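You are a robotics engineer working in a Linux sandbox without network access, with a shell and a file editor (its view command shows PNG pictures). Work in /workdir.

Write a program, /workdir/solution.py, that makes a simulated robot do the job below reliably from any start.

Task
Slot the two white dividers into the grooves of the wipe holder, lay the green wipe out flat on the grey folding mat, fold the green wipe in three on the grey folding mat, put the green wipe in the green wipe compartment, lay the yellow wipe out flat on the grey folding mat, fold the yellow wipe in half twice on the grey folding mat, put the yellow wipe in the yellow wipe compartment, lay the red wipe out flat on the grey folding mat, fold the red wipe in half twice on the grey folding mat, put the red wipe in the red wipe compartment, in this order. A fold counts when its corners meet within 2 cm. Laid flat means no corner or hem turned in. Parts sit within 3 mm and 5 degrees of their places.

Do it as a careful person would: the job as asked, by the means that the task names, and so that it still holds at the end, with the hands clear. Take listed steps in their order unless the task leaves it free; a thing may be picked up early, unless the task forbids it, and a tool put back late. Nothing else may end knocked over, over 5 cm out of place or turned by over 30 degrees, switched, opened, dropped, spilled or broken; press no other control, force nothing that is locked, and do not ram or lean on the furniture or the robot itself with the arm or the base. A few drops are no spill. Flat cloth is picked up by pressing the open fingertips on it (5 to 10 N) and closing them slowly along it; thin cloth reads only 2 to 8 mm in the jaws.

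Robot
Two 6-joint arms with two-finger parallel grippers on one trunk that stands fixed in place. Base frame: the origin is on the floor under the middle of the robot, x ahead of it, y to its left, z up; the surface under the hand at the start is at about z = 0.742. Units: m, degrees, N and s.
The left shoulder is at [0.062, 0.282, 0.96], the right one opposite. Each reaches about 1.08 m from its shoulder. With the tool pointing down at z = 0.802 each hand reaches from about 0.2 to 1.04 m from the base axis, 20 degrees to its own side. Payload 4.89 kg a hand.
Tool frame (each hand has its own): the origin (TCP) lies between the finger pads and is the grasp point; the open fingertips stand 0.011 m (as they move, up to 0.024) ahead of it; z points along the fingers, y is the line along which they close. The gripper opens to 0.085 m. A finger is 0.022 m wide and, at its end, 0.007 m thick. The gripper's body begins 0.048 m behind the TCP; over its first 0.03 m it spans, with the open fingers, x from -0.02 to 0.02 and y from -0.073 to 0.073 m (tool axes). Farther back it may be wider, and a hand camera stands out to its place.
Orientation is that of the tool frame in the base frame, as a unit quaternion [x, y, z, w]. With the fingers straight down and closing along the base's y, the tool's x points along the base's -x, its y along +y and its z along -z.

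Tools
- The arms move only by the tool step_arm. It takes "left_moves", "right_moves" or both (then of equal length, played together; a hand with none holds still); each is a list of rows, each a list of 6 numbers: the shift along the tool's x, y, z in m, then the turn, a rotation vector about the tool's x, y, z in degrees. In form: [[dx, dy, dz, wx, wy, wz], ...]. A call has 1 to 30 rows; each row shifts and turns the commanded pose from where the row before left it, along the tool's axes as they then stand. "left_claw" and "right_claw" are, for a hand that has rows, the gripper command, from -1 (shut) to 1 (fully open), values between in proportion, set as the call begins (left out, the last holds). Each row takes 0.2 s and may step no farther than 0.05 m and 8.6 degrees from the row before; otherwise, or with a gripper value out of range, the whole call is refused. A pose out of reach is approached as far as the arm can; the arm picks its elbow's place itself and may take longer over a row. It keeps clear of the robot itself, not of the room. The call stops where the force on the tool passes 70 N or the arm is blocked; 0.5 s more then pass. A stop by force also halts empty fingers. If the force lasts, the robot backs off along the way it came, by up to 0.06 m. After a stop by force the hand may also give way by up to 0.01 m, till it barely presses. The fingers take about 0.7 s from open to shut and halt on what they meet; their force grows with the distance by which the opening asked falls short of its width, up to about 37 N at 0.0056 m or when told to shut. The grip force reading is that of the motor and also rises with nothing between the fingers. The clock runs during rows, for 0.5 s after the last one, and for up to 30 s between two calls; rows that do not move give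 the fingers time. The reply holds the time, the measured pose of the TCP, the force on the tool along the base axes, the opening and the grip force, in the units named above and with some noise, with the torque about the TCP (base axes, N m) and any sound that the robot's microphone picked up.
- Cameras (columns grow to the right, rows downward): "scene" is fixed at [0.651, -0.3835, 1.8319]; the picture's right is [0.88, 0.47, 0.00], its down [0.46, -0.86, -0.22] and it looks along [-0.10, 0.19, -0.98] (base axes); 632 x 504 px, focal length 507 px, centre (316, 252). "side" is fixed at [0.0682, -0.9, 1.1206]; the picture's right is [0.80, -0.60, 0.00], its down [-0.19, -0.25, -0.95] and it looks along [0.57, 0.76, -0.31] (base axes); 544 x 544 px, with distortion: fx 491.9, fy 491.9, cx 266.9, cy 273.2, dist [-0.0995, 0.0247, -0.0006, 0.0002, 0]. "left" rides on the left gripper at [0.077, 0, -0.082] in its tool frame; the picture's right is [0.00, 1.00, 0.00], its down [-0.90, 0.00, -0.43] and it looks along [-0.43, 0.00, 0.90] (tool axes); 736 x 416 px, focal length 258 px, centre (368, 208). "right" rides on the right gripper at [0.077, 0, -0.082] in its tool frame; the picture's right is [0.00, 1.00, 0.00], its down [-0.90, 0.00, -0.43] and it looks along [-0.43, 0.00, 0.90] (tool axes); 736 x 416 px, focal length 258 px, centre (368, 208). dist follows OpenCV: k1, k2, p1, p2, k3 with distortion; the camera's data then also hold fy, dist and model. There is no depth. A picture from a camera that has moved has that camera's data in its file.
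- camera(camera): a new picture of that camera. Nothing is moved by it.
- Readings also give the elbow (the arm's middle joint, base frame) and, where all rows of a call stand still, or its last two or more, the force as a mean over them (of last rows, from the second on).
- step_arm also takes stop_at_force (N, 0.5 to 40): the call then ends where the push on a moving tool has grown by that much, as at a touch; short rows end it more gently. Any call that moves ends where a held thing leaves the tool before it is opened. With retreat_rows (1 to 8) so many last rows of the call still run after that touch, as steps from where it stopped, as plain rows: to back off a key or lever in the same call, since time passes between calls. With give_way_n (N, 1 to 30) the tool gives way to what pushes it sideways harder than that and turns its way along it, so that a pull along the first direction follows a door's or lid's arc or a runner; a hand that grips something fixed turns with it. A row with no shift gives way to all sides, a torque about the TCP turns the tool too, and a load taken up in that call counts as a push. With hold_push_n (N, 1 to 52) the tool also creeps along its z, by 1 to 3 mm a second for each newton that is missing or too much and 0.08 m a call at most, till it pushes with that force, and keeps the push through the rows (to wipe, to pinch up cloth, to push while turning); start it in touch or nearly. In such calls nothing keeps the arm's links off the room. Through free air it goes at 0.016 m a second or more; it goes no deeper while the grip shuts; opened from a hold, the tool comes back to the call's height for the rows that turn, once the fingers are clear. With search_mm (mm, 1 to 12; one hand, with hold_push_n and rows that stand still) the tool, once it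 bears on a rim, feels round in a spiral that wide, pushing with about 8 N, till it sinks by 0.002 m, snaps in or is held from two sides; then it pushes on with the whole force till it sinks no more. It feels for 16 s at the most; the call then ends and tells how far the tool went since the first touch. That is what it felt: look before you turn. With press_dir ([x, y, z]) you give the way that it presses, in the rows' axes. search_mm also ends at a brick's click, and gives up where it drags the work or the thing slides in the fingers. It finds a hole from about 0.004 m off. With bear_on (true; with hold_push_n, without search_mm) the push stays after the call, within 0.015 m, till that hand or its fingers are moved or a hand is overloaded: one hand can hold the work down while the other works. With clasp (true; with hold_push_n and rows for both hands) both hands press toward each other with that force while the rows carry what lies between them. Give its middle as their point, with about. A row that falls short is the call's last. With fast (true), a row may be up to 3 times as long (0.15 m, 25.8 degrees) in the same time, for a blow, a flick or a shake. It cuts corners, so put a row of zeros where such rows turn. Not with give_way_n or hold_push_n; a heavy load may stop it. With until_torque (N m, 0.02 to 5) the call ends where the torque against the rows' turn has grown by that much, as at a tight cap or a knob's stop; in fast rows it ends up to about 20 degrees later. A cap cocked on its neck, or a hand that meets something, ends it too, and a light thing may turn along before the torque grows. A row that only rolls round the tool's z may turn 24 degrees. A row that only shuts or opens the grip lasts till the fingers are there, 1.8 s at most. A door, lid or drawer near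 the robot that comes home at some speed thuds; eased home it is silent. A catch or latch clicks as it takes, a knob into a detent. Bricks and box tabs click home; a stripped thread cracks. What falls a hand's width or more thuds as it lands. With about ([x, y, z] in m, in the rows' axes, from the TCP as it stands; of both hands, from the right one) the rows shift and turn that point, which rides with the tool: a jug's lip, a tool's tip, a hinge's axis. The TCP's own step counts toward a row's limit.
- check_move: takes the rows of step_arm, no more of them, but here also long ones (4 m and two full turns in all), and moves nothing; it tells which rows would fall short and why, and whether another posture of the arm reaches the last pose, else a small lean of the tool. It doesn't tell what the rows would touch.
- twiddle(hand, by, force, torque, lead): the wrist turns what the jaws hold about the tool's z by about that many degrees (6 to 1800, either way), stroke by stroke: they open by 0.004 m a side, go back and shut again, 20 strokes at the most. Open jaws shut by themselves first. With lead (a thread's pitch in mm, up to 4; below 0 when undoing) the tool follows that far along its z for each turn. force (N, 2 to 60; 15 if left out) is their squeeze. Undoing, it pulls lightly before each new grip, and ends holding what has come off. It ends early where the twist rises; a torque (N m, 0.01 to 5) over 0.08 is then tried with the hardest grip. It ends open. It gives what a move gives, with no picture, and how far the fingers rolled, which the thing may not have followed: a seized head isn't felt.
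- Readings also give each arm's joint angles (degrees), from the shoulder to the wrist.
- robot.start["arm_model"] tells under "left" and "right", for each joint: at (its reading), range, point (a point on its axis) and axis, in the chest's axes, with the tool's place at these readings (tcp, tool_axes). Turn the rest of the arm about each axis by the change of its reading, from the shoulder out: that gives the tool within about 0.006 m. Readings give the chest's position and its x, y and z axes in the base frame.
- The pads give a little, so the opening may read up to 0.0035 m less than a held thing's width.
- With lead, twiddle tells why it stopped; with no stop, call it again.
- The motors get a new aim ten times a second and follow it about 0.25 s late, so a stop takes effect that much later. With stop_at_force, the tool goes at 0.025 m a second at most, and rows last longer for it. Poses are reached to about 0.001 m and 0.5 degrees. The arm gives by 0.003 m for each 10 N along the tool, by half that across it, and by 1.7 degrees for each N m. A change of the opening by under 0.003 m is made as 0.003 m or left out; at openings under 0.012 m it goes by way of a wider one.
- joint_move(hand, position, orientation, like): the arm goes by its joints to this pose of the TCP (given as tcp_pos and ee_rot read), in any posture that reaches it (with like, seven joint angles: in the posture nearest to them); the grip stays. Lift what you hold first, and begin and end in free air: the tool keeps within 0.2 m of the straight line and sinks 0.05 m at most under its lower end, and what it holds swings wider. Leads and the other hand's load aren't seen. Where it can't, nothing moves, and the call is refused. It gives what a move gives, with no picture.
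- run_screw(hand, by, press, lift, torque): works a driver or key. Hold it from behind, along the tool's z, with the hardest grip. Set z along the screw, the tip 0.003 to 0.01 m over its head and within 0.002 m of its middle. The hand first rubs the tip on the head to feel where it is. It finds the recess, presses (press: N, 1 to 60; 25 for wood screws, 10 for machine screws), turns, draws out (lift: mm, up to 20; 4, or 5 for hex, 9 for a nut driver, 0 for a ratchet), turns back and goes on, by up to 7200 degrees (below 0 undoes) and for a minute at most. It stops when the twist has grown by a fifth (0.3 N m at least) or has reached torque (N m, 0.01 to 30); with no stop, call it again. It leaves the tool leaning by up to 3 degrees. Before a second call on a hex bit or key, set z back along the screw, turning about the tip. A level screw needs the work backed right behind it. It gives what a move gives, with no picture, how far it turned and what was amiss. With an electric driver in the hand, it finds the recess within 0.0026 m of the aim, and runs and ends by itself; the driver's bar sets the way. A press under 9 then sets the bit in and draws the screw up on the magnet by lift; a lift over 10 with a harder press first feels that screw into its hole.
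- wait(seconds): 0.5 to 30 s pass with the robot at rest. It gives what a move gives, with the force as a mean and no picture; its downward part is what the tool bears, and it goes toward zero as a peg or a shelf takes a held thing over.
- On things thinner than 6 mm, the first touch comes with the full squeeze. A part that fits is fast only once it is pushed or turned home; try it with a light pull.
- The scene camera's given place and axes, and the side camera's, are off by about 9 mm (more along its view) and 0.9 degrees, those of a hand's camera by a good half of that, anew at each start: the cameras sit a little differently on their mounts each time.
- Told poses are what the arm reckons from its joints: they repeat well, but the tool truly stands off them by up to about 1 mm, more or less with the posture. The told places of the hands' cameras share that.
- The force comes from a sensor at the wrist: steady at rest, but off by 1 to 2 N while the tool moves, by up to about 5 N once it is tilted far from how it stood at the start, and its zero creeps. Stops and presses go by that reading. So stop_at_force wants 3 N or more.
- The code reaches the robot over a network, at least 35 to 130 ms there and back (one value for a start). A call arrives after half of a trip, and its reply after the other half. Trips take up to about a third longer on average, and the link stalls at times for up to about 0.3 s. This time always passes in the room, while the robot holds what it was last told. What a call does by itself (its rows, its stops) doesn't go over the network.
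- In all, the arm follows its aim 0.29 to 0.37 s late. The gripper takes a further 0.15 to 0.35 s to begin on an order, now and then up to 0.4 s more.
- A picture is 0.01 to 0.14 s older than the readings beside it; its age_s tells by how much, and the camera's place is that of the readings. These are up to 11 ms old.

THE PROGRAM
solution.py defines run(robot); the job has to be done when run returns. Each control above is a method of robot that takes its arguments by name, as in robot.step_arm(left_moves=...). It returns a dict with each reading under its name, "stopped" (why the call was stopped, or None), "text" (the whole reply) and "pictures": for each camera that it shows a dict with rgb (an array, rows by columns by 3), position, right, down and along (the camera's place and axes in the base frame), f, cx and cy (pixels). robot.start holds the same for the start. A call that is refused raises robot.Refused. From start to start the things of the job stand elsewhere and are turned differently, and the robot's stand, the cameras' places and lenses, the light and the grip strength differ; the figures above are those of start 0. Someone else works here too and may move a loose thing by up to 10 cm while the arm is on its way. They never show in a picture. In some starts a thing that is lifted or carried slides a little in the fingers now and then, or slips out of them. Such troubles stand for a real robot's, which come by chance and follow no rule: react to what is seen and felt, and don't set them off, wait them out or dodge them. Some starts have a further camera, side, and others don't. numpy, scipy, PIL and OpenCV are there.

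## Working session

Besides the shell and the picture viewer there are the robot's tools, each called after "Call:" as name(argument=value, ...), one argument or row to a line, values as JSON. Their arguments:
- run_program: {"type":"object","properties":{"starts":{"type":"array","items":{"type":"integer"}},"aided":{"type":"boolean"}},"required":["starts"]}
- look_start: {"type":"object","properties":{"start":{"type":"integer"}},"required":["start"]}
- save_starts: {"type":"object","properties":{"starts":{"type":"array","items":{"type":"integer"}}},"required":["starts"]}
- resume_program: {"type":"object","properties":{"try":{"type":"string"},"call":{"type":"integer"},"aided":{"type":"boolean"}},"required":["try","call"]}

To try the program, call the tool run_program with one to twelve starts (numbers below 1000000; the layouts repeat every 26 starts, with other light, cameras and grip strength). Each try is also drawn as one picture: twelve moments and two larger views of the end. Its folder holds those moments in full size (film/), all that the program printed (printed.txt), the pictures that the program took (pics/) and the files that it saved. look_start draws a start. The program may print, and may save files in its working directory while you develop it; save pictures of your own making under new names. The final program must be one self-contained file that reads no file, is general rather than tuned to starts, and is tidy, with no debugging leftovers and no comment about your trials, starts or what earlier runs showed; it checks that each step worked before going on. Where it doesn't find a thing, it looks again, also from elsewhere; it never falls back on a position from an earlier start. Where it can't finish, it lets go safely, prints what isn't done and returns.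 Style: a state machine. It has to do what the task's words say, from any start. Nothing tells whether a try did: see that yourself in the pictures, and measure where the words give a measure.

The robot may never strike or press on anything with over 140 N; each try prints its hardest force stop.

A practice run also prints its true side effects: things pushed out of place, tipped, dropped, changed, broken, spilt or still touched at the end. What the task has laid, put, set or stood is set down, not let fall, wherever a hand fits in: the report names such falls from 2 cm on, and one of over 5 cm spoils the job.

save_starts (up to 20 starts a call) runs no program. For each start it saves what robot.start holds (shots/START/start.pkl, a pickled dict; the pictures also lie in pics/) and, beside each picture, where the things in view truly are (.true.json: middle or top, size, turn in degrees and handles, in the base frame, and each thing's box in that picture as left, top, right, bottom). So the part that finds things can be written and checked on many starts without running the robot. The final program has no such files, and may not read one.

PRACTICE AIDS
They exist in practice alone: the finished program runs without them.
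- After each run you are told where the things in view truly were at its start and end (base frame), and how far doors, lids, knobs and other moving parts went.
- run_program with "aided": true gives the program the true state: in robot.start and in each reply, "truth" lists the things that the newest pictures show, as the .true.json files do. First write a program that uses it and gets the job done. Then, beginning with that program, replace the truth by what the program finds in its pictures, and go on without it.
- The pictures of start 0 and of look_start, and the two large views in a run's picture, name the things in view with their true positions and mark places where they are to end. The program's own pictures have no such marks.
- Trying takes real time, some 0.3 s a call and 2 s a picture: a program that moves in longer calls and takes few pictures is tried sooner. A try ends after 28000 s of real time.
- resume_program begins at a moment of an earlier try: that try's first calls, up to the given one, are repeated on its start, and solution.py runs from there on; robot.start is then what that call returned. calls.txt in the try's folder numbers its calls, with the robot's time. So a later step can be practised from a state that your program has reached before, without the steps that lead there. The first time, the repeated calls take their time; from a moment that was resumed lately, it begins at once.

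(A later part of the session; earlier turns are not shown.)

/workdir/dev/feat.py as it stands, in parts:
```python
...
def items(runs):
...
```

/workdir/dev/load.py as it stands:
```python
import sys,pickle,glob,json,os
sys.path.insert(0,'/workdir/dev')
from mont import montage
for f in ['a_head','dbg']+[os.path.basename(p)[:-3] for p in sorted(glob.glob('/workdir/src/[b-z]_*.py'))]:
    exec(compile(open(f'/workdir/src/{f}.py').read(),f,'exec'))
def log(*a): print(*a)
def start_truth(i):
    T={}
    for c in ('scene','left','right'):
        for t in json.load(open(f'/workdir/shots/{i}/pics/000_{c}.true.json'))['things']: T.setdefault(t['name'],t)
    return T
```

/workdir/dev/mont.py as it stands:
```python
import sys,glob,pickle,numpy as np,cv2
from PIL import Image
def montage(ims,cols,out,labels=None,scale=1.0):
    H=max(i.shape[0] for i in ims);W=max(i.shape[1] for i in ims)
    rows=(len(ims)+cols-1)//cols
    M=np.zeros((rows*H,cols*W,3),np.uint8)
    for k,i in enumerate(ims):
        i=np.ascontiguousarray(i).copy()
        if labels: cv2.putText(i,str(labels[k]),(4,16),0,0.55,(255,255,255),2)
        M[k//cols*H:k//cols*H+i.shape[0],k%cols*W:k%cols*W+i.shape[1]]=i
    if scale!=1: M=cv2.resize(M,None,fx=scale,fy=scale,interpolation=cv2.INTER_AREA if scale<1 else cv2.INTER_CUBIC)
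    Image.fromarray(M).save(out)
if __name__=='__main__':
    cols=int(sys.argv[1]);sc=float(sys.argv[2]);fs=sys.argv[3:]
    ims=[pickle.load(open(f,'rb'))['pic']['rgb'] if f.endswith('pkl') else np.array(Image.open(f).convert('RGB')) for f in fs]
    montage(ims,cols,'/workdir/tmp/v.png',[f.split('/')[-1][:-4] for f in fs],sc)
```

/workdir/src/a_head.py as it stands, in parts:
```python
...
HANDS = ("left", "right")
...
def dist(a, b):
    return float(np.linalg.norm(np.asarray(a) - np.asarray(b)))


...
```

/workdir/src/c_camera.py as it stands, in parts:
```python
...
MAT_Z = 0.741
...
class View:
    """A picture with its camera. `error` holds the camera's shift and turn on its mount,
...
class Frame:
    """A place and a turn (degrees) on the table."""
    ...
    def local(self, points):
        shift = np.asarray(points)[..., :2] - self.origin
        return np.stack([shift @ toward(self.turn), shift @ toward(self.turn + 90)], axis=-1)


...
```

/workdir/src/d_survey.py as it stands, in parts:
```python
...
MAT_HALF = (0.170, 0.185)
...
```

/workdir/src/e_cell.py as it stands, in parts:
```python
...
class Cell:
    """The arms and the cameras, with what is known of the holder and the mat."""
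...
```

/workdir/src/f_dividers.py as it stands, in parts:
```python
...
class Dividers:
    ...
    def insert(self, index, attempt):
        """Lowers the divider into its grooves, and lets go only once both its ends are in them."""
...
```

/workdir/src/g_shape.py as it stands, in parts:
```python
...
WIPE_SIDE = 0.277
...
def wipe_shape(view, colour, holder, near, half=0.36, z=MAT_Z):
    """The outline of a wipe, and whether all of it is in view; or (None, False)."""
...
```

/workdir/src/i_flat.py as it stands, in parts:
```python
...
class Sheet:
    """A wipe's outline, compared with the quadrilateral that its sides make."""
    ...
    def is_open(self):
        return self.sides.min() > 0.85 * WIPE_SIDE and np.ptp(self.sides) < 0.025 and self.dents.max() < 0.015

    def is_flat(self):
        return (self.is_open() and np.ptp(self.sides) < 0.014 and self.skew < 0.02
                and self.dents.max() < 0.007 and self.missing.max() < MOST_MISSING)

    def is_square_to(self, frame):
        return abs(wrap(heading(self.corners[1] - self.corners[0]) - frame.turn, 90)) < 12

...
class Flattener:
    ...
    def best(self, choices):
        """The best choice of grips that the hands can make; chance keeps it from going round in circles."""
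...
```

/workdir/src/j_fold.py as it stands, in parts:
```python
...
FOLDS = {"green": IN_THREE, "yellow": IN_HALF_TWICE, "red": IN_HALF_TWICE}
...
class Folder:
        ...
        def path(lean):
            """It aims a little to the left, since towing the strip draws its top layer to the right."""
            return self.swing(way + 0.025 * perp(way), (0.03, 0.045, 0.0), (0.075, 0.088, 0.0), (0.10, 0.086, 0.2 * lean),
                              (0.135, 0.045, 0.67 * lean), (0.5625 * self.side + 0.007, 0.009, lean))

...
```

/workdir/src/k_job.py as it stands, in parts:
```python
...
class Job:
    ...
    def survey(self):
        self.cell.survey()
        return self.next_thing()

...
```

Call:
run_program(
  starts=[520,522,524,526,528,530,532,534,536,538,540,542],
)

```text
start 520: the program ran to its end; ended at 3082 s after 1714 calls; force stops 5, the hardest at 70 N; side effects: none; picture: runs/137_start520/film.png
truly, at the start (base frame, m): white divider middle [0.751, -0.365, 0.78], turned -90.0 degrees; white divider middle [0.795, -0.365, 0.78], turned -90.0 degrees; green wipe middle [0.797, 0.071, 0.754], its own corners [[0.825, 0.111, 0.741], [0.758, 0.168, 0.753], [0.774, -0.025, 0.741], [0.88, 0.017, 0.743]], 29% lying open; grey folding mat top [0.538, -0.005, 0.741], turned -90.0 degrees; green wipe compartment top [0.644, -0.373, 0.744], turned -90.0 degrees; yellow wipe middle [0.503, 0.321, 0.756], its own corners [[0.481, 0.269, 0.741], [0.549, 0.222, 0.754], [0.501, 0.393, 0.744], [0.45, 0.409, 0.741]], 35% lying open; yellow wipe compartment top [0.482, -0.287, 0.744], turned -90.0 degrees; red wipe middle [0.726, 0.407, 0.757], its own corners [[0.687, 0.435, 0.741], [0.633, 0.367, 0.76], [0.809, 0.396, 0.741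], [0.765, 0.482, 0.743]], 26% lying open; red wipe compartment top [0.482, -0.459, 0.744], turned -90.0 degrees
truly, at the end (base frame, m): white divider middle [0.573, -0.289, 0.772], turned -90.0 degrees; white divider middle [0.573, -0.461, 0.772], turned -90.0 degrees; green wipe middle [0.653, -0.377, 0.748], its own corners [[0.617, -0.51, 0.756], [0.627, -0.248, 0.754], [0.704, -0.238, 0.749], [0.689, -0.506, 0.745]], 35% lying open; grey folding mat top [0.538, -0.005, 0.741], turned -90.0 degrees; green wipe compartment top [0.644, -0.373, 0.744], turned -90.0 degrees; yellow wipe middle [0.466, -0.288, 0.749], its own corners [[0.405, -0.222, 0.749], [0.407, -0.224, 0.754], [0.404, -0.224, 0.758], [0.406, -0.227, 0.763]], 26% lying open; yellow wipe compartment top [0.482, -0.287, 0.744], turned -90.0 degrees; red wipe middle [0.483, 0.063, 0.748], its own corners [[0.598, 0.194, 0.752], [0.421, 0.193, 0.741], [0.337, -0.037, 0.742], [0.598, -0.069, 0.754]], 82% lying open; red wipe compartment top [0.482, -0.459, 0.744], turned -90.0 degrees
check fold: the fold is not true
the yellow wipe does not lie well in its compartment
check fold: the fold is not true
check fold: the fold is not true
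spread: the wipe slipped from the fingers
spread: the pinch did not catch the wipe
check fold: the fold is not true
spread: the pinch did not catch the wipe
check fold: the fold is not true
check fold: the fold is not true
check fold: the fold is not true
check fold: the fold is not true
spread: the pinch did not catch the wipe
spread: the wipe has been moved
spread: the pinch did not catch the wipe
Not done: the red wipe

start 522: the program ran to its end; ended at 198 s after 164 calls; force stops 0; side effects: none; picture: runs/137_start522/film.png
truly, at the start (base frame, m): white divider middle [0.751, -0.465, 0.78], turned -90.0 degrees; white divider middle [0.795, -0.465, 0.78], turned -90.0 degrees; green wipe middle [0.819, -0.049, 0.757], its own corners [[0.842, -0.021, 0.741], [0.789, 0.05, 0.756], [0.741, -0.13, 0.741], [0.886, -0.163, 0.742]], 36% lying open; grey folding mat top [0.538, -0.105, 0.741], turned -90.0 degrees; green wipe compartment top [0.644, -0.473, 0.744], turned -90.0 degrees; yellow wipe middle [0.497, 0.294, 0.757], its own corners [[0.483, 0.26, 0.741], [0.556, 0.21, 0.759], [0.535, 0.397, 0.741], [0.421, 0.389, 0.744]], 30% lying open; yellow wipe compartment top [0.482, -0.387, 0.744], turned -90.0 degrees; red wipe middle [0.749, 0.251, 0.756], its own corners [[0.721, 0.273, 0.741], [0.647, 0.233, 0.752], [0.824, 0.172, 0.741], [0.873, 0.307, 0.744]], 35% lying open; red wipe compartment top [0.482, -0.559, 0.744], turned -90.0 degrees
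truly, at the end (base frame, m): white divider middle [0.574, -0.387, 0.772], turned -90.0 degrees; white divider middle [0.764, -0.47, 0.769], turned -90.0 degrees; green wipe middle [0.819, -0.049, 0.757], its own corners [[0.842, -0.021, 0.741], [0.789, 0.05, 0.756], [0.741, -0.13, 0.741], [0.886, -0.163, 0.742]], 36% lying open; grey folding mat top [0.538, -0.105, 0.741], turned -90.0 degrees; green wipe compartment top [0.644, -0.473, 0.744], turned -90.0 degrees; yellow wipe middle [0.497, 0.294, 0.757], its own corners [[0.483, 0.26, 0.741], [0.556, 0.21, 0.759], [0.535, 0.397, 0.741], [0.421, 0.389, 0.744]], 30% lying open; yellow wipe compartment top [0.482, -0.387, 0.744], turned -90.0 degrees; red wipe middle [0.749, 0.251, 0.756], its own corners [[0.721, 0.273, 0.741], [0.647, 0.233, 0.752], [0.824, 0.172, 0.741], [0.873, 0.307, 0.744]], 35% lying open; red wipe compartment top [0.482, -0.559, 0.744], turned -90.0 degrees
slot divider: the divider slipped from the fingers
take divider: no standing divider was found
take divider: no standing divider was found
take divider: no standing divider was found
take divider: no standing divider was found
take divider: no standing divider was found
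take divider: no standing divider was found
take divider: no standing divider was found
Not done: divider 2, the green wipe, the yellow wipe, the red wipe

start 524: the program ran to its end; ended at 2161 s after 1187 calls; force stops 0; side effects: none; picture: runs/137_start524/film.png
truly, at the start (base frame, m): white divider middle [0.851, -0.365, 0.78], turned -90.0 degrees; white divider middle [0.895, -0.365, 0.78], turned -90.0 degrees; green wipe middle [0.926, 0.122, 0.756], its own corners [[0.944, 0.152, 0.741], [0.904, 0.22, 0.745], [0.907, 0.028, 0.741], [1.003, 0.082, 0.743]], 28% lying open; grey folding mat top [0.638, -0.005, 0.741], turned -90.0 degrees; green wipe compartment top [0.744, -0.373, 0.744], turned -90.0 degrees; yellow wipe middle [0.618, 0.359, 0.757], its own corners [[0.591, 0.321, 0.741], [0.641, 0.243, 0.759], [0.625, 0.437, 0.741], [0.573, 0.446, 0.741]], 35% lying open; yellow wipe compartment top [0.582, -0.287, 0.744], turned -90.0 degrees; red wipe middle [0.82, 0.34, 0.755], its own corners [[0.782, 0.363, 0.741], [0.72, 0.293, 0.756], [0.91, 0.3, 0.741], [0.919, 0.416, 0.742]], 33% lying open; red wipe compartment top [0.582, -0.459, 0.744], turned -90.0 degrees
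truly, at the end (base frame, m): white divider middle [0.673, -0.287, 0.772], turned -90.0 degrees; white divider middle [0.672, -0.46, 0.772], turned -90.0 degrees; green wipe middle [0.745, -0.371, 0.748], its own corners [[0.788, -0.235, 0.745], [0.711, -0.239, 0.753], [0.701, -0.505, 0.757], [0.776, -0.502, 0.747]], 35% lying open; grey folding mat top [0.638, -0.005, 0.741], turned -90.0 degrees; green wipe compartment top [0.744, -0.373, 0.744], turned -90.0 degrees; yellow wipe middle [0.569, -0.285, 0.75], its own corners [[0.514, -0.214, 0.745], [0.51, -0.216, 0.76], [0.518, -0.215, 0.768], [0.51, -0.225, 0.751]], 25% lying open; yellow wipe compartment top [0.582, -0.287, 0.744], turned -90.0 degrees; red wipe middle [0.57, -0.462, 0.749], its own corners [[0.5, -0.405, 0.745], [0.502, -0.403, 0.753], [0.499, -0.407, 0.756], [0.5, -0.407, 0.759]], 25% lying open; red wipe compartment top [0.582, -0.459, 0.744], turned -90.0 degrees
the green wipe does not lie well in its compartment
check fold: the fold is not true
spread: the pinch did not catch the wipe
check fold: the fold is not true
spread: the wipe has been moved
check fold: the fold is not true
check fold: the fold is not true
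Done.

start 526: the program ran to its end; ended at 1102 s after 639 calls; force stops 0; side effects: none; picture: runs/137_start526/film.png
truly, at the start (base frame, m): white divider middle [0.751, -0.465, 0.78], turned -90.0 degrees; white divider middle [0.795, -0.465, 0.78], turned -90.0 degrees; green wipe middle [0.838, 0.014, 0.756], its own corners [[0.86, 0.07, 0.741], [0.805, 0.122, 0.761], [0.812, -0.073, 0.741], [0.88, -0.089, 0.741]], 32% lying open; grey folding mat top [0.538, -0.105, 0.741], turned -90.0 degrees; green wipe compartment top [0.644, -0.473, 0.744], turned -90.0 degrees; yellow wipe middle [0.466, 0.312, 0.755], its own corners [[0.467, 0.275, 0.741], [0.517, 0.207, 0.755], [0.465, 0.385, 0.741], [0.363, 0.395, 0.741]], 39% lying open; yellow wipe compartment top [0.482, -0.387, 0.744], turned -90.0 degrees; red wipe middle [0.72, 0.241, 0.755], its own corners [[0.682, 0.263, 0.741], [0.62, 0.193, 0.756], [0.81, 0.201, 0.741], [0.819, 0.317, 0.742]], 33% lying open; red wipe compartment top [0.482, -0.559, 0.744], turned -90.0 degrees
truly, at the end (base frame, m): white divider middle [0.574, -0.387, 0.772], turned -90.0 degrees; white divider middle [0.573, -0.559, 0.772], turned -90.0 degrees; green wipe middle [0.648, -0.474, 0.748], its own corners [[0.615, -0.607, 0.759], [0.613, -0.34, 0.752], [0.695, -0.335, 0.748], [0.693, -0.605, 0.745]], 35% lying open; grey folding mat top [0.538, -0.105, 0.741], turned -90.0 degrees; green wipe compartment top [0.644, -0.473, 0.744], turned -90.0 degrees; yellow wipe middle [0.492, -0.386, 0.751], its own corners [[0.434, -0.322, 0.762], [0.424, -0.327, 0.745], [0.432, -0.318, 0.755], [0.436, -0.32, 0.762]], 24% lying open; yellow wipe compartment top [0.482, -0.387, 0.744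], turned -90.0 degrees; red wipe middle [0.492, -0.56, 0.75], its own corners [[0.437, -0.487, 0.747], [0.425, -0.501, 0.75], [0.431, -0.494, 0.753], [0.431, -0.491, 0.745]], 25% lying open; red wipe compartment top [0.482, -0.559, 0.744], turned -90.0 degrees
check fold: the fold is not true
take corner: the fingers did not catch the corner
check fold: the fold is not true
Done.

start 528: the program ran to its end; ended at 960 s after 548 calls; force stops 1, the hardest at 70 N; side effects: none; picture: runs/137_start528/film.png
truly, at the start (base frame, m): white divider middle [0.701, -0.315, 0.78], turned -90.0 degrees; white divider middle [0.745, -0.315, 0.78], turned -90.0 degrees; green wipe middle [0.755, 0.122, 0.756], its own corners [[0.782, 0.16, 0.741], [0.712, 0.221, 0.763], [0.699, 0.025, 0.741], [0.831, 0.019, 0.745]], 33% lying open; grey folding mat top [0.488, 0.045, 0.741], turned -90.0 degrees; green wipe compartment top [0.594, -0.323, 0.744], turned -90.0 degrees; yellow wipe middle [0.431, 0.362, 0.756], its own corners [[0.416, 0.325, 0.741], [0.477, 0.258, 0.759], [0.478, 0.458, 0.741], [0.368, 0.451, 0.741]], 34% lying open; yellow wipe compartment top [0.432, -0.237, 0.744], turned -90.0 degrees; red wipe middle [0.689, 0.459, 0.755], its own corners [[0.654, 0.463, 0.741], [0.623, 0.381, 0.756], [0.783, 0.444, 0.741], [0.747, 0.572, 0.742]], 36% lying open; red wipe compartment top [0.432, -0.409, 0.744], turned -90.0 degrees
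truly, at the end (base frame, m): white divider middle [0.523, -0.237, 0.772], turned -90.0 degrees; white divider middle [0.523, -0.409, 0.772], turned -90.0 degrees; green wipe middle [0.597, -0.332, 0.749], its own corners [[0.641, -0.196, 0.745], [0.638, -0.455, 0.751], [0.561, -0.456, 0.76], [0.559, -0.201, 0.762]], 34% lying open; grey folding mat top [0.488, 0.045, 0.741], turned -90.0 degrees; green wipe compartment top [0.594, -0.323, 0.744], turned -90.0 degrees; yellow wipe middle [0.419, -0.234, 0.75], its own corners [[0.356, -0.166, 0.756], [0.355, -0.179, 0.75], [0.362, -0.164, 0.747], [0.354, -0.173, 0.745]], 24% lying open; yellow wipe compartment top [0.432, -0.237, 0.744], turned -90.0 degrees; red wipe middle [0.419, -0.406, 0.75], its own corners [[0.362, -0.337, 0.752], [0.358, -0.339, 0.745], [0.364, -0.332, 0.747], [0.36, -0.34, 0.752]], 24% lying open; red wipe compartment top [0.432, -0.409, 0.744], turned -90.0 degrees
spread: a hand was held up on its way
check fold: the fold is not true
check fold: the fold is not true
Done.

start 530: the program ran to its end; ended at 1792 s after 1084 calls; force stops 1, the hardest at 70 N; side effects: none; picture: runs/137_start530/film.png
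truly, at the start (base frame, m): white divider middle [0.701, -0.315, 0.78], turned -90.0 degrees; white divider middle [0.745, -0.315, 0.78], turned -90.0 degrees; green wipe middle [0.745, 0.155, 0.755], its own corners [[0.745, 0.205, 0.741], [0.684, 0.24, 0.758], [0.688, 0.06, 0.741], [0.82, 0.063, 0.743]], 31% lying open; grey folding mat top [0.488, 0.045, 0.741], turned -90.0 degrees; green wipe compartment top [0.594, -0.323, 0.744], turned -90.0 degrees; yellow wipe middle [0.446, 0.356, 0.756], its own corners [[0.436, 0.321, 0.741], [0.494, 0.266, 0.748], [0.474, 0.457, 0.741], [0.402, 0.438, 0.741]], 33% lying open; yellow wipe compartment top [0.432, -0.237, 0.744], turned -90.0 degrees; red wipe middle [0.67, 0.391, 0.755], its own corners [[0.632, 0.413, 0.741], [0.57, 0.343, 0.756], [0.76, 0.351, 0.741], [0.769, 0.467, 0.742]], 33% lying open; red wipe compartment top [0.432, -0.409, 0.744], turned -90.0 degrees
truly, at the end (base frame, m): white divider middle [0.523, -0.237, 0.772], turned -90.0 degrees; white divider middle [0.524, -0.409, 0.772], turned -90.0 degrees; green wipe middle [0.589, -0.312, 0.748], its own corners [[0.626, -0.172, 0.745], [0.554, -0.176, 0.762], [0.546, -0.45, 0.755], [0.63, -0.448, 0.745]], 36% lying open; grey folding mat top [0.488, 0.045, 0.741], turned -90.0 degrees; green wipe compartment top [0.594, -0.323, 0.744], turned -90.0 degrees; yellow wipe middle [0.509, 0.16, 0.757], its own corners [[0.422, 0.158, 0.76], [0.597, 0.173, 0.749], [0.39, 0.116, 0.746], [0.562, 0.181, 0.742]], 22% lying open; yellow wipe compartment top [0.432, -0.237, 0.744], turned -90.0 degrees; red wipe middle [0.67, 0.391, 0.755], its own corners [[0.632, 0.413, 0.741], [0.57, 0.343, 0.756], [0.76, 0.351, 0.741], [0.769, 0.467, 0.742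]], 33% lying open; red wipe compartment top [0.432, -0.409, 0.744], turned -90.0 degrees
the green wipe does not lie well in its compartment
check fold: the fold is not true
check fold: the fold is not true
spread: the pinch did not catch the wipe
the yellow wipe does not lie well in its compartment
check fold: the fold is not true
spread: the wipe slipped from the fingers
letting go: the wipe slipped from the fingers
spread: the wipe slipped from the fingers
draw out: the wipe slipped from the fingers
draw out: the wipe slipped from the fingers
spread: the wipe slipped from the fingers
spread: the wipe slipped from the fingers
letting go: the wipe slipped from the fingers
spread: the wipe slipped from the fingers
spread: a hand was held up on its way
draw out: the wipe slipped from the fingers
spread: the wipe slipped from the fingers
spread: the wipe slipped from the fingers
letting go: the wipe slipped from the fingers
spread: the wipe slipped from the fingers
letting go: the wipe slipped from the fingers
spread: the wipe slipped from the fingers
spread: the wipe has been moved
spread: the wipe slipped from the fingers
draw out: the wipe slipped from the fingers
spread: the wipe slipped from the fingers
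letting go: the wipe slipped from the fingers
spread: the wipe slipped from the fingers
letting go: the wipe slipped from the fingers
spread: the pinch did not catch the wipe
Not done: the yellow wipe, the red wipe

start 532: the program ran to its end; ended at 1200 s after 649 calls; force stops 0; side effects: none; picture: runs/137_start532/film.png
truly, at the start (base frame, m): white divider middle [0.801, -0.465, 0.78], turned -90.0 degrees; white divider middle [0.845, -0.465, 0.78], turned -90.0 degrees; green wipe middle [0.867, -0.039, 0.754], its own corners [[0.888, 0.01, 0.743], [0.821, 0.057, 0.749], [0.807, -0.134, 0.741], [0.923, -0.116, 0.741]], 39% lying open; grey folding mat top [0.588, -0.105, 0.741], turned -90.0 degrees; green wipe compartment top [0.694, -0.473, 0.744], turned -90.0 degrees; yellow wipe middle [0.526, 0.202, 0.757], its own corners [[0.503, 0.173, 0.742], [0.561, 0.104, 0.761], [0.592, 0.272, 0.741], [0.49, 0.306, 0.741]], 36% lying open; yellow wipe compartment top [0.532, -0.387, 0.744], turned -90.0 degrees; red wipe middle [0.819, 0.264, 0.756], its own corners [[0.78, 0.291, 0.741], [0.719, 0.223, 0.761], [0.906, 0.253, 0.741], [0.862, 0.34, 0.743]], 27% lying open; red wipe compartment top [0.532, -0.559, 0.744], turned -90.0 degrees
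truly, at the end (base frame, m): white divider middle [0.623, -0.387, 0.772], turned -90.0 degrees; white divider middle [0.623, -0.559, 0.772], turned -90.0 degrees; green wipe middle [0.7, -0.467, 0.749], its own corners [[0.663, -0.594, 0.746], [0.731, -0.6, 0.752], [0.744, -0.325, 0.745], [0.659, -0.338, 0.747]], 33% lying open; grey folding mat top [0.588, -0.105, 0.741], turned -90.0 degrees; green wipe compartment top [0.694, -0.473, 0.744], turned -90.0 degrees; yellow wipe middle [0.522, -0.385, 0.749], its own corners [[0.463, -0.315, 0.749], [0.462, -0.317, 0.745], [0.464, -0.318, 0.765], [0.472, -0.333, 0.749]], 25% lying open; yellow wipe compartment top [0.532, -0.387, 0.744], turned -90.0 degrees; red wipe middle [0.518, -0.556, 0.75], its own corners [[0.461, -0.483, 0.749], [0.458, -0.496, 0.759], [0.461, -0.491, 0.758], [0.453, -0.489, 0.748]], 26% lying open; red wipe compartment top [0.532, -0.559, 0.744], turned -90.0 degrees
check fold: the fold is not true
check fold: the fold is not true
check fold: the fold is not true
check fold: the fold is not true
Done.

start 534: the program ran to its end; ended at 1692 s after 940 calls; force stops 1, the hardest at 73 N; side effects: none; picture: runs/137_start534/film.png
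truly, at the start (base frame, m): white divider middle [0.901, -0.465, 0.78], turned -90.0 degrees; white divider middle [0.945, -0.465, 0.78], turned -90.0 degrees; green wipe middle [0.985, -0.047, 0.755], its own corners [[1.002, -0.011, 0.741], [0.937, 0.05, 0.761], [0.932, -0.134, 0.741], [1.046, -0.155, 0.744]], 32% lying open; grey folding mat top [0.688, -0.105, 0.741], turned -90.0 degrees; green wipe compartment top [0.794, -0.473, 0.744], turned -90.0 degrees; yellow wipe middle [0.605, 0.198, 0.759], its own corners [[0.567, 0.158, 0.741], [0.629, 0.104, 0.762], [0.689, 0.259, 0.741], [0.578, 0.287, 0.743]], 27% lying open; yellow wipe compartment top [0.632, -0.387, 0.744], turned -90.0 degrees; red wipe middle [0.891, 0.246, 0.757], its own corners [[0.861, 0.263, 0.741], [0.792, 0.205, 0.75], [0.973, 0.23, 0.742], [0.987, 0.302, 0.741]], 34% lying open; red wipe compartment top [0.632, -0.559, 0.744], turned -90.0 degrees
truly, at the end (base frame, m): white divider middle [0.723, -0.387, 0.772], turned -90.0 degrees; white divider middle [0.723, -0.558, 0.772], turned -90.0 degrees; green wipe middle [0.797, -0.481, 0.749], its own corners [[0.761, -0.347, 0.753], [0.762, -0.599, 0.756], [0.837, -0.592, 0.745], [0.839, -0.345, 0.746]], 34% lying open; grey folding mat top [0.688, -0.105, 0.741], turned -90.0 degrees; green wipe compartment top [0.794, -0.473, 0.744], turned -90.0 degrees; yellow wipe middle [0.699, -0.103, 0.744], its own corners [[0.838, 0.015, 0.745], [0.59, 0.032, 0.763], [0.555, -0.225, 0.753], [0.821, -0.238, 0.744]], 95% lying open; yellow wipe compartment top [0.632, -0.387, 0.744], turned -90.0 degrees; red wipe middle [0.891, 0.246, 0.757], its own corners [[0.861, 0.263, 0.741], [0.792, 0.205, 0.75], [0.973, 0.23, 0.742],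 [0.987, 0.302, 0.741]], 34% lying open; red wipe compartment top [0.632, -0.559, 0.744], turned -90.0 degrees
slot divider: the divider slipped from the fingers
check fold: the fold is not true
check fold: the fold is not true
the yellow wipe does not lie well in its compartment
check fold: the fold is not true
check fold: the fold is not true
Not done: the yellow wipe, the red wipe

start 536: the program ran to its end; ended at 2479 s after 1334 calls; force stops 0; side effects: none; picture: runs/137_start536/film.png
truly, at the start (base frame, m): white divider middle [0.751, -0.415, 0.78], turned -90.0 degrees; white divider middle [0.795, -0.415, 0.78], turned -90.0 degrees; green wipe middle [0.833, 0.011, 0.755], its own corners [[0.855, 0.045, 0.741], [0.795, 0.107, 0.76], [0.802, -0.076, 0.741], [0.864, -0.09, 0.742]], 28% lying open; grey folding mat top [0.538, -0.055, 0.741], turned -90.0 degrees; green wipe compartment top [0.644, -0.423, 0.744], turned -90.0 degrees; yellow wipe middle [0.467, 0.311, 0.755], its own corners [[0.446, 0.273, 0.741], [0.517, 0.211, 0.76], [0.494, 0.398, 0.741], [0.442, 0.415, 0.741]], 32% lying open; yellow wipe compartment top [0.482, -0.337, 0.744], turned -90.0 degrees; red wipe middle [0.738, 0.343, 0.755], its own corners [[0.705, 0.367, 0.741], [0.626, 0.329, 0.763], [0.787, 0.333, 0.751], [0.844, 0.374, 0.742]], 30% lying open; red wipe compartment top [0.482, -0.509, 0.744], turned -90.0 degrees
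truly, at the end (base frame, m): white divider middle [0.574, -0.335, 0.772], turned -90.0 degrees; white divider middle [0.574, -0.509, 0.772], turned -90.0 degrees; green wipe middle [0.642, -0.418, 0.749], its own corners [[0.587, -0.296, 0.761], [0.679, -0.275, 0.754], [0.688, -0.54, 0.745], [0.612, -0.544, 0.748]], 34% lying open; grey folding mat top [0.538, -0.055, 0.741], turned -90.0 degrees; green wipe compartment top [0.644, -0.423, 0.744], turned -90.0 degrees; yellow wipe middle [0.47, -0.343, 0.749], its own corners [[0.403, -0.284, 0.752], [0.409, -0.291, 0.769], [0.405, -0.279, 0.745], [0.405, -0.281, 0.751]], 24% lying open; yellow wipe compartment top [0.482, -0.337, 0.744], turned -90.0 degrees; red wipe middle [0.482, -0.516, 0.75], its own corners [[0.426, -0.443, 0.749], [0.436, -0.46, 0.753], [0.422, -0.445, 0.753], [0.419, -0.456, 0.748]], 24% lying open; red wipe compartment top [0.482, -0.509, 0.744], turned -90.0 degrees
spread: the pinch did not catch the wipe
spread: the pinch did not catch the wipe
the red wipe does not lie well in its compartment
the red wipe does not lie well in its compartment
the red wipe does not lie well in its compartment
check fold: the fold is not true
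check fold: the fold is not true
check fold: the fold is not true
the red wipe does not lie well in its compartment
Done.

start 538: the program ran to its end; ended at 783 s after 459 calls; force stops 2, the hardest at 70 N; side effects: none; picture: runs/137_start538/film.png
truly, at the start (base frame, m): white divider middle [0.751, -0.465, 0.78], turned -90.0 degrees; white divider middle [0.795, -0.465, 0.78], turned -90.0 degrees; green wipe middle [0.809, 0.014, 0.756], its own corners [[0.836, 0.064, 0.742], [0.767, 0.113, 0.759], [0.816, -0.067, 0.741], [0.795, -0.077, 0.743]], 27% lying open; grey folding mat top [0.538, -0.105, 0.741], turned -90.0 degrees; green wipe compartment top [0.644, -0.473, 0.744], turned -90.0 degrees; yellow wipe middle [0.487, 0.198, 0.756], its own corners [[0.472, 0.166, 0.741], [0.526, 0.095, 0.749], [0.508, 0.287, 0.741], [0.406, 0.308, 0.742]], 35% lying open; yellow wipe compartment top [0.482, -0.387, 0.744], turned -90.0 degrees; red wipe middle [0.72, 0.24, 0.755], its own corners [[0.682, 0.263, 0.741], [0.62, 0.193, 0.756], [0.81, 0.2, 0.741], [0.819, 0.316, 0.742]], 33% lying open; red wipe compartment top [0.482, -0.559, 0.744], turned -90.0 degrees
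truly, at the end (base frame, m): white divider middle [0.573, -0.386, 0.772], turned -90.0 degrees; white divider middle [0.573, -0.56, 0.772], turned -90.0 degrees; green wipe middle [0.645, -0.47, 0.75], its own corners [[0.611, -0.336, 0.755], [0.673, -0.33, 0.754], [0.68, -0.597, 0.748], [0.6, -0.604, 0.751]], 32% lying open; grey folding mat top [0.538, -0.105, 0.741], turned -90.0 degrees; green wipe compartment top [0.644, -0.473, 0.744], turned -90.0 degrees; yellow wipe middle [0.47, -0.383, 0.75], its own corners [[0.414, -0.309, 0.749], [0.407, -0.322, 0.752], [0.409, -0.317, 0.756], [0.409, -0.313, 0.745]], 25% lying open; yellow wipe compartment top [0.482, -0.387, 0.744], turned -90.0 degrees; red wipe middle [0.467, -0.562, 0.749], its own corners [[0.404, -0.495, 0.754], [0.399, -0.506, 0.758], [0.4, -0.501, 0.748], [0.399, -0.508, 0.746]], 26% lying open; red wipe compartment top [0.482, -0.559, 0.744], turned -90.0 degrees
the green wipe does not lie well in its compartment
spread: the pinch did not catch the wipe
Done.

start 540: the program ran to its end; ended at 2047 s after 1175 calls; force stops 0; side effects: none; picture: runs/137_start540/film.png
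truly, at the start (base frame, m): white divider middle [0.851, -0.415, 0.78], turned -90.0 degrees; white divider middle [0.895, -0.415, 0.78], turned -90.0 degrees; green wipe middle [0.915, -0.017, 0.754], its own corners [[0.944, 0.027, 0.741], [0.885, 0.09, 0.754], [0.862, -0.102, 0.741], [0.984, -0.143, 0.746]], 39% lying open; grey folding mat top [0.638, -0.055, 0.741], turned -90.0 degrees; green wipe compartment top [0.744, -0.423, 0.744], turned -90.0 degrees; yellow wipe middle [0.544, 0.304, 0.754], its own corners [[0.526, 0.243, 0.741], [0.607, 0.211, 0.768], [0.585, 0.398, 0.741], [0.439, 0.376, 0.738]], 38% lying open; yellow wipe compartment top [0.582, -0.337, 0.744], turned -90.0 degrees; red wipe middle [0.85, 0.342, 0.756], its own corners [[0.798, 0.355, 0.741], [0.774, 0.264, 0.761], [0.947, 0.309, 0.741], [0.916, 0.466, 0.744]], 38% lying open; red wipe compartment top [0.582, -0.509, 0.744], turned -90.0 degrees
truly, at the end (base frame, m): white divider middle [0.673, -0.336, 0.772], turned -90.0 degrees; white divider middle [0.673, -0.509, 0.772], turned -90.0 degrees; green wipe middle [0.744, -0.425, 0.75], its own corners [[0.696, -0.301, 0.755], [0.717, -0.554, 0.749], [0.783, -0.542, 0.745], [0.776, -0.279, 0.754]], 34% lying open; grey folding mat top [0.638, -0.055, 0.741], turned -90.0 degrees; green wipe compartment top [0.744, -0.423, 0.744], turned -90.0 degrees; yellow wipe middle [0.567, -0.333, 0.749], its own corners [[0.508, -0.262, 0.76], [0.507, -0.269, 0.751], [0.508, -0.264, 0.749], [0.504, -0.274, 0.745]], 25% lying open; yellow wipe compartment top [0.582, -0.337, 0.744], turned -90.0 degrees; red wipe middle [0.639, -0.043, 0.744], its own corners [[0.789, -0.17, 0.743], [0.523, -0.174, 0.752], [0.498, 0.087, 0.746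], [0.767, 0.088, 0.742]], 95% lying open; red wipe compartment top [0.582, -0.509, 0.744], turned -90.0 degrees
the yellow wipe does not lie well in its compartment
check fold: the fold is not true
check fold: the fold is not true
take corner: the fingers did not catch the corner
take corner: the fingers did not catch the corner
check fold: the fold is not true
Not done: the red wipe

start 542: the program ran to its end; ended at 1112 s after 629 calls; force stops 0; side effects: none; picture: runs/137_start542/film.png
truly, at the start (base frame, m): white divider middle [0.701, -0.365, 0.78], turned -90.0 degrees; white divider middle [0.745, -0.365, 0.78], turned -90.0 degrees; green wipe middle [0.773, 0.044, 0.754], its own corners [[0.785, 0.085, 0.741], [0.719, 0.136, 0.751], [0.746, -0.054, 0.741], [0.843, -0.058, 0.743]], 34% lying open; grey folding mat top [0.488, -0.005, 0.741], turned -90.0 degrees; green wipe compartment top [0.594, -0.373, 0.744], turned -90.0 degrees; yellow wipe middle [0.43, 0.308, 0.756], its own corners [[0.41, 0.272, 0.741], [0.478, 0.209, 0.756], [0.455, 0.411, 0.741], [0.35, 0.363, 0.742]], 28% lying open; yellow wipe compartment top [0.432, -0.287, 0.744], turned -90.0 degrees; red wipe middle [0.723, 0.383, 0.755], its own corners [[0.694, 0.367, 0.741], [0.645, 0.306, 0.748], [0.828, 0.4, 0.741], [0.799, 0.49, 0.742]], 35% lying open; red wipe compartment top [0.432, -0.459, 0.744], turned -90.0 degrees
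truly, at the end (base frame, m): white divider middle [0.523, -0.287, 0.772], turned -90.0 degrees; white divider middle [0.523, -0.458, 0.772], turned -90.0 degrees; green wipe middle [0.594, -0.374, 0.749], its own corners [[0.637, -0.5, 0.751], [0.624, -0.233, 0.747], [0.543, -0.248, 0.754], [0.564, -0.506, 0.759]], 34% lying open; grey folding mat top [0.488, -0.005, 0.741], turned -90.0 degrees; green wipe compartment top [0.594, -0.373, 0.744], turned -90.0 degrees; yellow wipe middle [0.418, -0.288, 0.75], its own corners [[0.356, -0.222, 0.752], [0.352, -0.229, 0.753], [0.355, -0.223, 0.756], [0.354, -0.229, 0.751]], 24% lying open; yellow wipe compartment top [0.432, -0.287, 0.744], turned -90.0 degrees; red wipe middle [0.42, -0.455, 0.75], its own corners [[0.366, -0.381, 0.751], [0.36, -0.388, 0.754], [0.362, -0.385, 0.756], [0.361, -0.391, 0.751]], 25% lying open; red wipe compartment top [0.432, -0.459, 0.744], turned -90.0 degrees
spread: the pinch did not catch the wipe
spread: the pinch did not catch the wipe
check fold: the fold is not true
check fold: the fold is not true
Done.
```

```bash
cd /workdir; ls runs/137_start534 runs/137_start534/pics | head -14; ls runs/137_start534/pics | wc -l; sed -n '200,225p' runs/137_start534/calls.txt | cut -c1-200; cat runs/137_start534/pics/$(ls runs/137_start534/pics | grep json | sed -n 30p) | head -c 700; grep -c 'stop_at_force=3\b' runs/137_start*/calls.txt
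```

```text
runs/137_start534:
calls.txt
film
film.png
pics
printed.txt
solution.py

runs/137_start534/pics:
000_left.json
000_left.png
000_right.json
000_right.png
000_scene.json
270
200 339.9 s step_arm
201 344.3 s step_arm
202 346.0 s step_arm
203 348.8 s step_arm
204 349.7 s step_arm
205 351.4 s step_arm
206 351.5 s camera
207 351.6 s check_move
208 355.4 s step_arm
209 355.4 s camera
210 356.6 s step_arm
211 357.9 s step_arm
212 359.5 s step_arm
213 361.2 s step_arm
214 362.8 s step_arm
215 363.7 s step_arm
216 365.9 s step_arm
217 371.7 s step_arm
218 375.8 s step_arm
219 378.7 s step_arm
220 383.2 s step_arm
221 385.4 s step_arm
222 388.1 s step_arm
223 389.1 s step_arm
224 391.3 s step_arm
225 391.3 s camera
{"position": [0.9038, 0.1093, 0.8895], "right": [0.6877, -0.7245, -0.046], "down": [-0.6355, -0.6314, 0.4445], "along": [-0.3511, -0.2764, -0.8946], "f": 258.0, "cx": 368.0, "cy": 208.0, "age_s": 0.029}runs/137_start520/calls.txt:0
runs/137_start522/calls.txt:0
runs/137_start524/calls.txt:0
runs/137_start526/calls.txt:0
runs/137_start528/calls.txt:0
runs/137_start530/calls.txt:0
runs/137_start532/calls.txt:0
runs/137_start534/calls.txt:0
runs/137_start536/calls.txt:0
runs/137_start538/calls.txt:0
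runs/137_start540/calls.txt:0
runs/137_start542/calls.txt:0
```

```bash
cd /workdir; ls runs/137_start534/pics | grep png | tr '\n' ' ' | cut -c1-500; echo; grep -c camera runs/137_start534/calls.txt; cat > dev/rp.py <<'E'
"""replays the pictures of an unaided run"""
import sys,re,glob
sys.path.insert(0,'/workdir/dev')
import load
from load import *
load.log=lambda *a:None; load.dbg_look=lambda *a:None
def pics(d):
    times=[float(l.split()[1]) for l in open(d+'/calls.txt') if l.strip().endswith('camera')]
    calls=[int(l.split()[0]) for l in open(d+'/calls.txt') if l.strip().endswith('camera')]
    F=[f for f in sorted(glob.glob(d+'/pics/*.png')) if not os.path.basename(f).startswith('000')]
    return [dict(f=f,name=f.split('_')[-1][:-4],t=t,call=c,cam=json.load(open(f[:-3]+'json'))) for f,t,c in zip(F,times,calls)]
def picture(p): return dict(p['cam'],rgb=cv2.imread(p['f'])[...,::-1])
def calibrated(d):
    fn=d+'/cal.pkl'; L=pics(d)
    cell=Cell.__new__(Cell); cell.errors={n:np.zeros(7) for n in ('scene',*HANDS)}; cell.gains={n:np.ones(3) for n in cell.errors}; cell.holder=cell.mat=None
    def view(p):
        q=picture(p); q['rgb']=q['rgb'].astype(np.float32)*cell.gains[p['name']].astype(np.float32)
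        return View(p['name'],q,cell.errors[p['name']])
    cell.view=view
    if os.path.exists(fn):
        cell.errors,cell.gains,h,m=pickle.load(open(fn,'rb')); cell.holder,cell.mat=Frame(*h),Frame(*m)
    else:
        it=iter(L); cell.look=lambda c:view(next(it)); cell.travel=cell.viewpoint=lambda *a,**k:None
        cell.survey(); pickle.dump((cell.errors,cell.gains,(cell.holder.origin,cell.holder.turn),(cell.mat.origin,cell.mat.turn)),open(fn,'wb'))
    return cell,L
def kind(cell,p):
    c=np.array(p['cam']['position']); m=cell.mat.local(c); z=c[2]-MAT_Z
    if p['name']=='left' and abs(z-0.45)<0.02 and np.linalg.norm(m-(-0.085,0))<0.04: return 'I'
    if p['name']=='right' and z>0.2 and abs(m[1])<0.2: return {36:'g',30:'h',24:'q'}.get(round(z*100/2)*2,'?')
    if p['name']=='right' and z>0.25: return 'S'
    return '.'
def story(d):
    cell,L=calibrated(d); out=[]; 
    for p in L[7:]:
        k=kind(cell,p)
        if k in 'I':
            v=cell.view(p); best=None
            for col in FOLDS:
                sh,whole=wipe_shape(v,col,cell.holder,cell.mat.origin)
                if sh and dist(sh.middle,cell.mat.origin)<0.15: best=(col,sh)
            if best:
                s=Sheet(best[1]); p.update(col=best[0],area=best[1].area/WIPE_SIDE**2,sides=s.sides,miss=s.missing,dent=s.dents,flat=s.is_flat(),open=s.is_open(),skew=s.skew,on=bool(np.all(np.abs(cell.mat.local(best[1].points))<np.add(MAT_HALF,0.004))),sq=s.is_square_to(cell.mat))
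        p['kind']=k; out.append(p)
    return out
if __name__=='__main__':
    from multiprocessing import Pool
    cv2.setNumThreads(1)
    D=sorted(glob.glob(f'/workdir/runs/{sys.argv[1]}_start*'))
    R=dict(zip(D,Pool(2).map(story,D,1))); pickle.dump(R,open(f'/workdir/tmp/story{sys.argv[1]}.pkl','wb'))
    for d,S in R.items():
        print(d[-3:],' '.join((p['col'][0]+'%.0f'%(100*p['area'])+('F' if p['flat'] else 'o' if p['open'] else '')+('' if p['on'] or not p['open'] else '!') if 'col' in p else p['kind']) for p in S if p['kind']!='.'))
E
time python3 dev/rp.py 137
```

```text
000_left.png 000_right.png 000_scene.png 000_side.png 002_scene.png 004_left.png 005_right.png 007_left.png 008_right.png 011_left.png 012_right.png 014_right.png 016_right.png 031_right.png 040_right.png 043_right.png 056_right.png 058_right.png 065_right.png 072_right.png 093_right.png 095_right.png 097_right.png 1003_left.png 111_right.png 120_left.png 122_left.png 125_right.png 143_left.png 146_left.png 162_left.png 165_left.png 180_left.png 182_left.png 200_right.png 202_right.png 221_right

131
520 S S S S S S I g40 h q S I r43 r62 g66 r89 r101F h h h q r27 r46 r54 r71 r99F h q r26 r70 r75 g80 r97 r100o r102F h h q r27 r27 r75 r101o r101o r100o r97o! r100o r101F g97o h q r27 r61 r60 r57 r100o r100o r100o r100o! r101o r101o! r100o r99o! r56 r56 g100F r54 r68 r91 r99o r99o r101o r84 g S I y63 y100F h y49 y57 y52 y100F h q S I S y52 y67 y74 y101F h y47 y63 y71 y100F h q y26 y32 y48 y57 y38 y39 y69 y73 y70 y71 y75 y35 y51 y66 y96o y98o y96 y98F h y47 y41 y49 y62 y60 y95 y99o! y100F
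522 S S S S S S S ? S ? S S S S ? S ? S S S S ? S ? S S S S ? S ? S S S S ? S ? S S S S ? S ? S S S S ? S ? S S S S ?
524 S S S S S S I g41 y98o y101F! y101o y100o! y98 y39 y51 g41 y100F h q S I r64 r102F h q S g98F g S I S g78 g83 g96o g96o! g101o g99o! g99o g97F! g101o g101o g65 g80 g99F g g38 g47 g39 g66 g82 g101F g S I y37 y58 y55 y75 y90 y100F h h q y26 y49 y49 y48 y69 y47 y52 y54 y84 y98o y99o y100F h q y26 y42 y54 y100F h h q y26 y44
526 S S S S S S I g43 g55 g101F g S I y40 y70 y99o y101F h y46 y62 y64 y101F h h h y45 y46 y69 y80 y98F h y47 y42 y63 y54 y74 y100F h q S I r55 r99F h q S
528 S S S S S S I g61 g71 g98F g S I y46 y97o y93 y101F h q y26 y52 y63 y88 y99F h y48 y41 y48 y94 y98F h q S I r34 r52 r99F h q S
530 S S S S S S I g34 y32 y28 y35 y36 y26 y26 y28 y25 y37 y23 y22 g48 g88 g89o g99o g101F g S I S g42 g91 g99F g g36 g32 g64 g99F g g37 g39 I g34 g80 g90 g97o g97o g101F g S I y39 y43 y38 y71 y97o y99F h q S I S y30 y67 y77 y101F h y47 y56 y81 y95o y83 y63 y28 y27 y31 y46 y46 y27 y32
532 S S S S S S I g36 g69 g93 g101F g S I y47 y100F h y48 y63 y100F h y48 y49 y97 y101F h q S I r42 r76 r100F h r46 r54 r59 r68 r100F h q r26 r71 r80 r101F h q S
534 S S S S S S S S S S ? ? y98o S I g43 g70 g100F g S I y43 y56 y84 y101F h y48 y57 y82 y100F! y101F h q y27 y71 y96 y101o y101F h q S I S I I y16 y17 y21 y56 I y30 y90 y99o! y100F h y46 y43 y60 y98o y98o y99o y100o y101F h q y26 y47 y36 y56 y60
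536 S S S S S S I g37 r101F h h q r27 r30 r56 r73 g48 r99o r98F h q S I S I r32 r29 r28 g46 r31 r39 r49 r98F h h q S g50 g37 g57 g67 g62 g97 g103F g S I y54 y82 y100o y100 y103o y103F h q S I r42 r68 r100F h q S I S r38 r52 r59 r66 r100F h q S I S r55 r99F h q S I S r35 r63 r92 r99F h q r27 r44 r49 r93o r100F h q r27 r41 r85
538 S S S S S S I g42 g88 g102F g S I S g41 g75 g82 g102F g S I y51 y92 y100F h q S I r57 r53 r65 r100F h q S
540 S S S S S S I g53 r38 r34 r32 r46 r40 r71 r95o r91 g68 r98F h r47 r57 r81 r98o r97o r88 r96o g101F g S I y45 y63 y65 y77 y101F h q S I S y60 y84 y100F h q S I r44 r47 r98F h r46 r59 r98o r99F h r48 r48 r72 r89 r99o r101F h h h r47 r50 r82 r93 r98o r99o! r91 r97o r100F h h h r46 r40 r45 r33 r43
542 S S S S S S I g45 g44 g34 g34 g67 g98 g94o g97F g g33 g32 g34 g38 g84 g102F g S I y40 y49 y94o y101F h y49 y48 y70 y94 y101F h q S I r32 r43 r100F h q S
real	1m26.632s
user	2m22.218s
sys	0m18.345s
```

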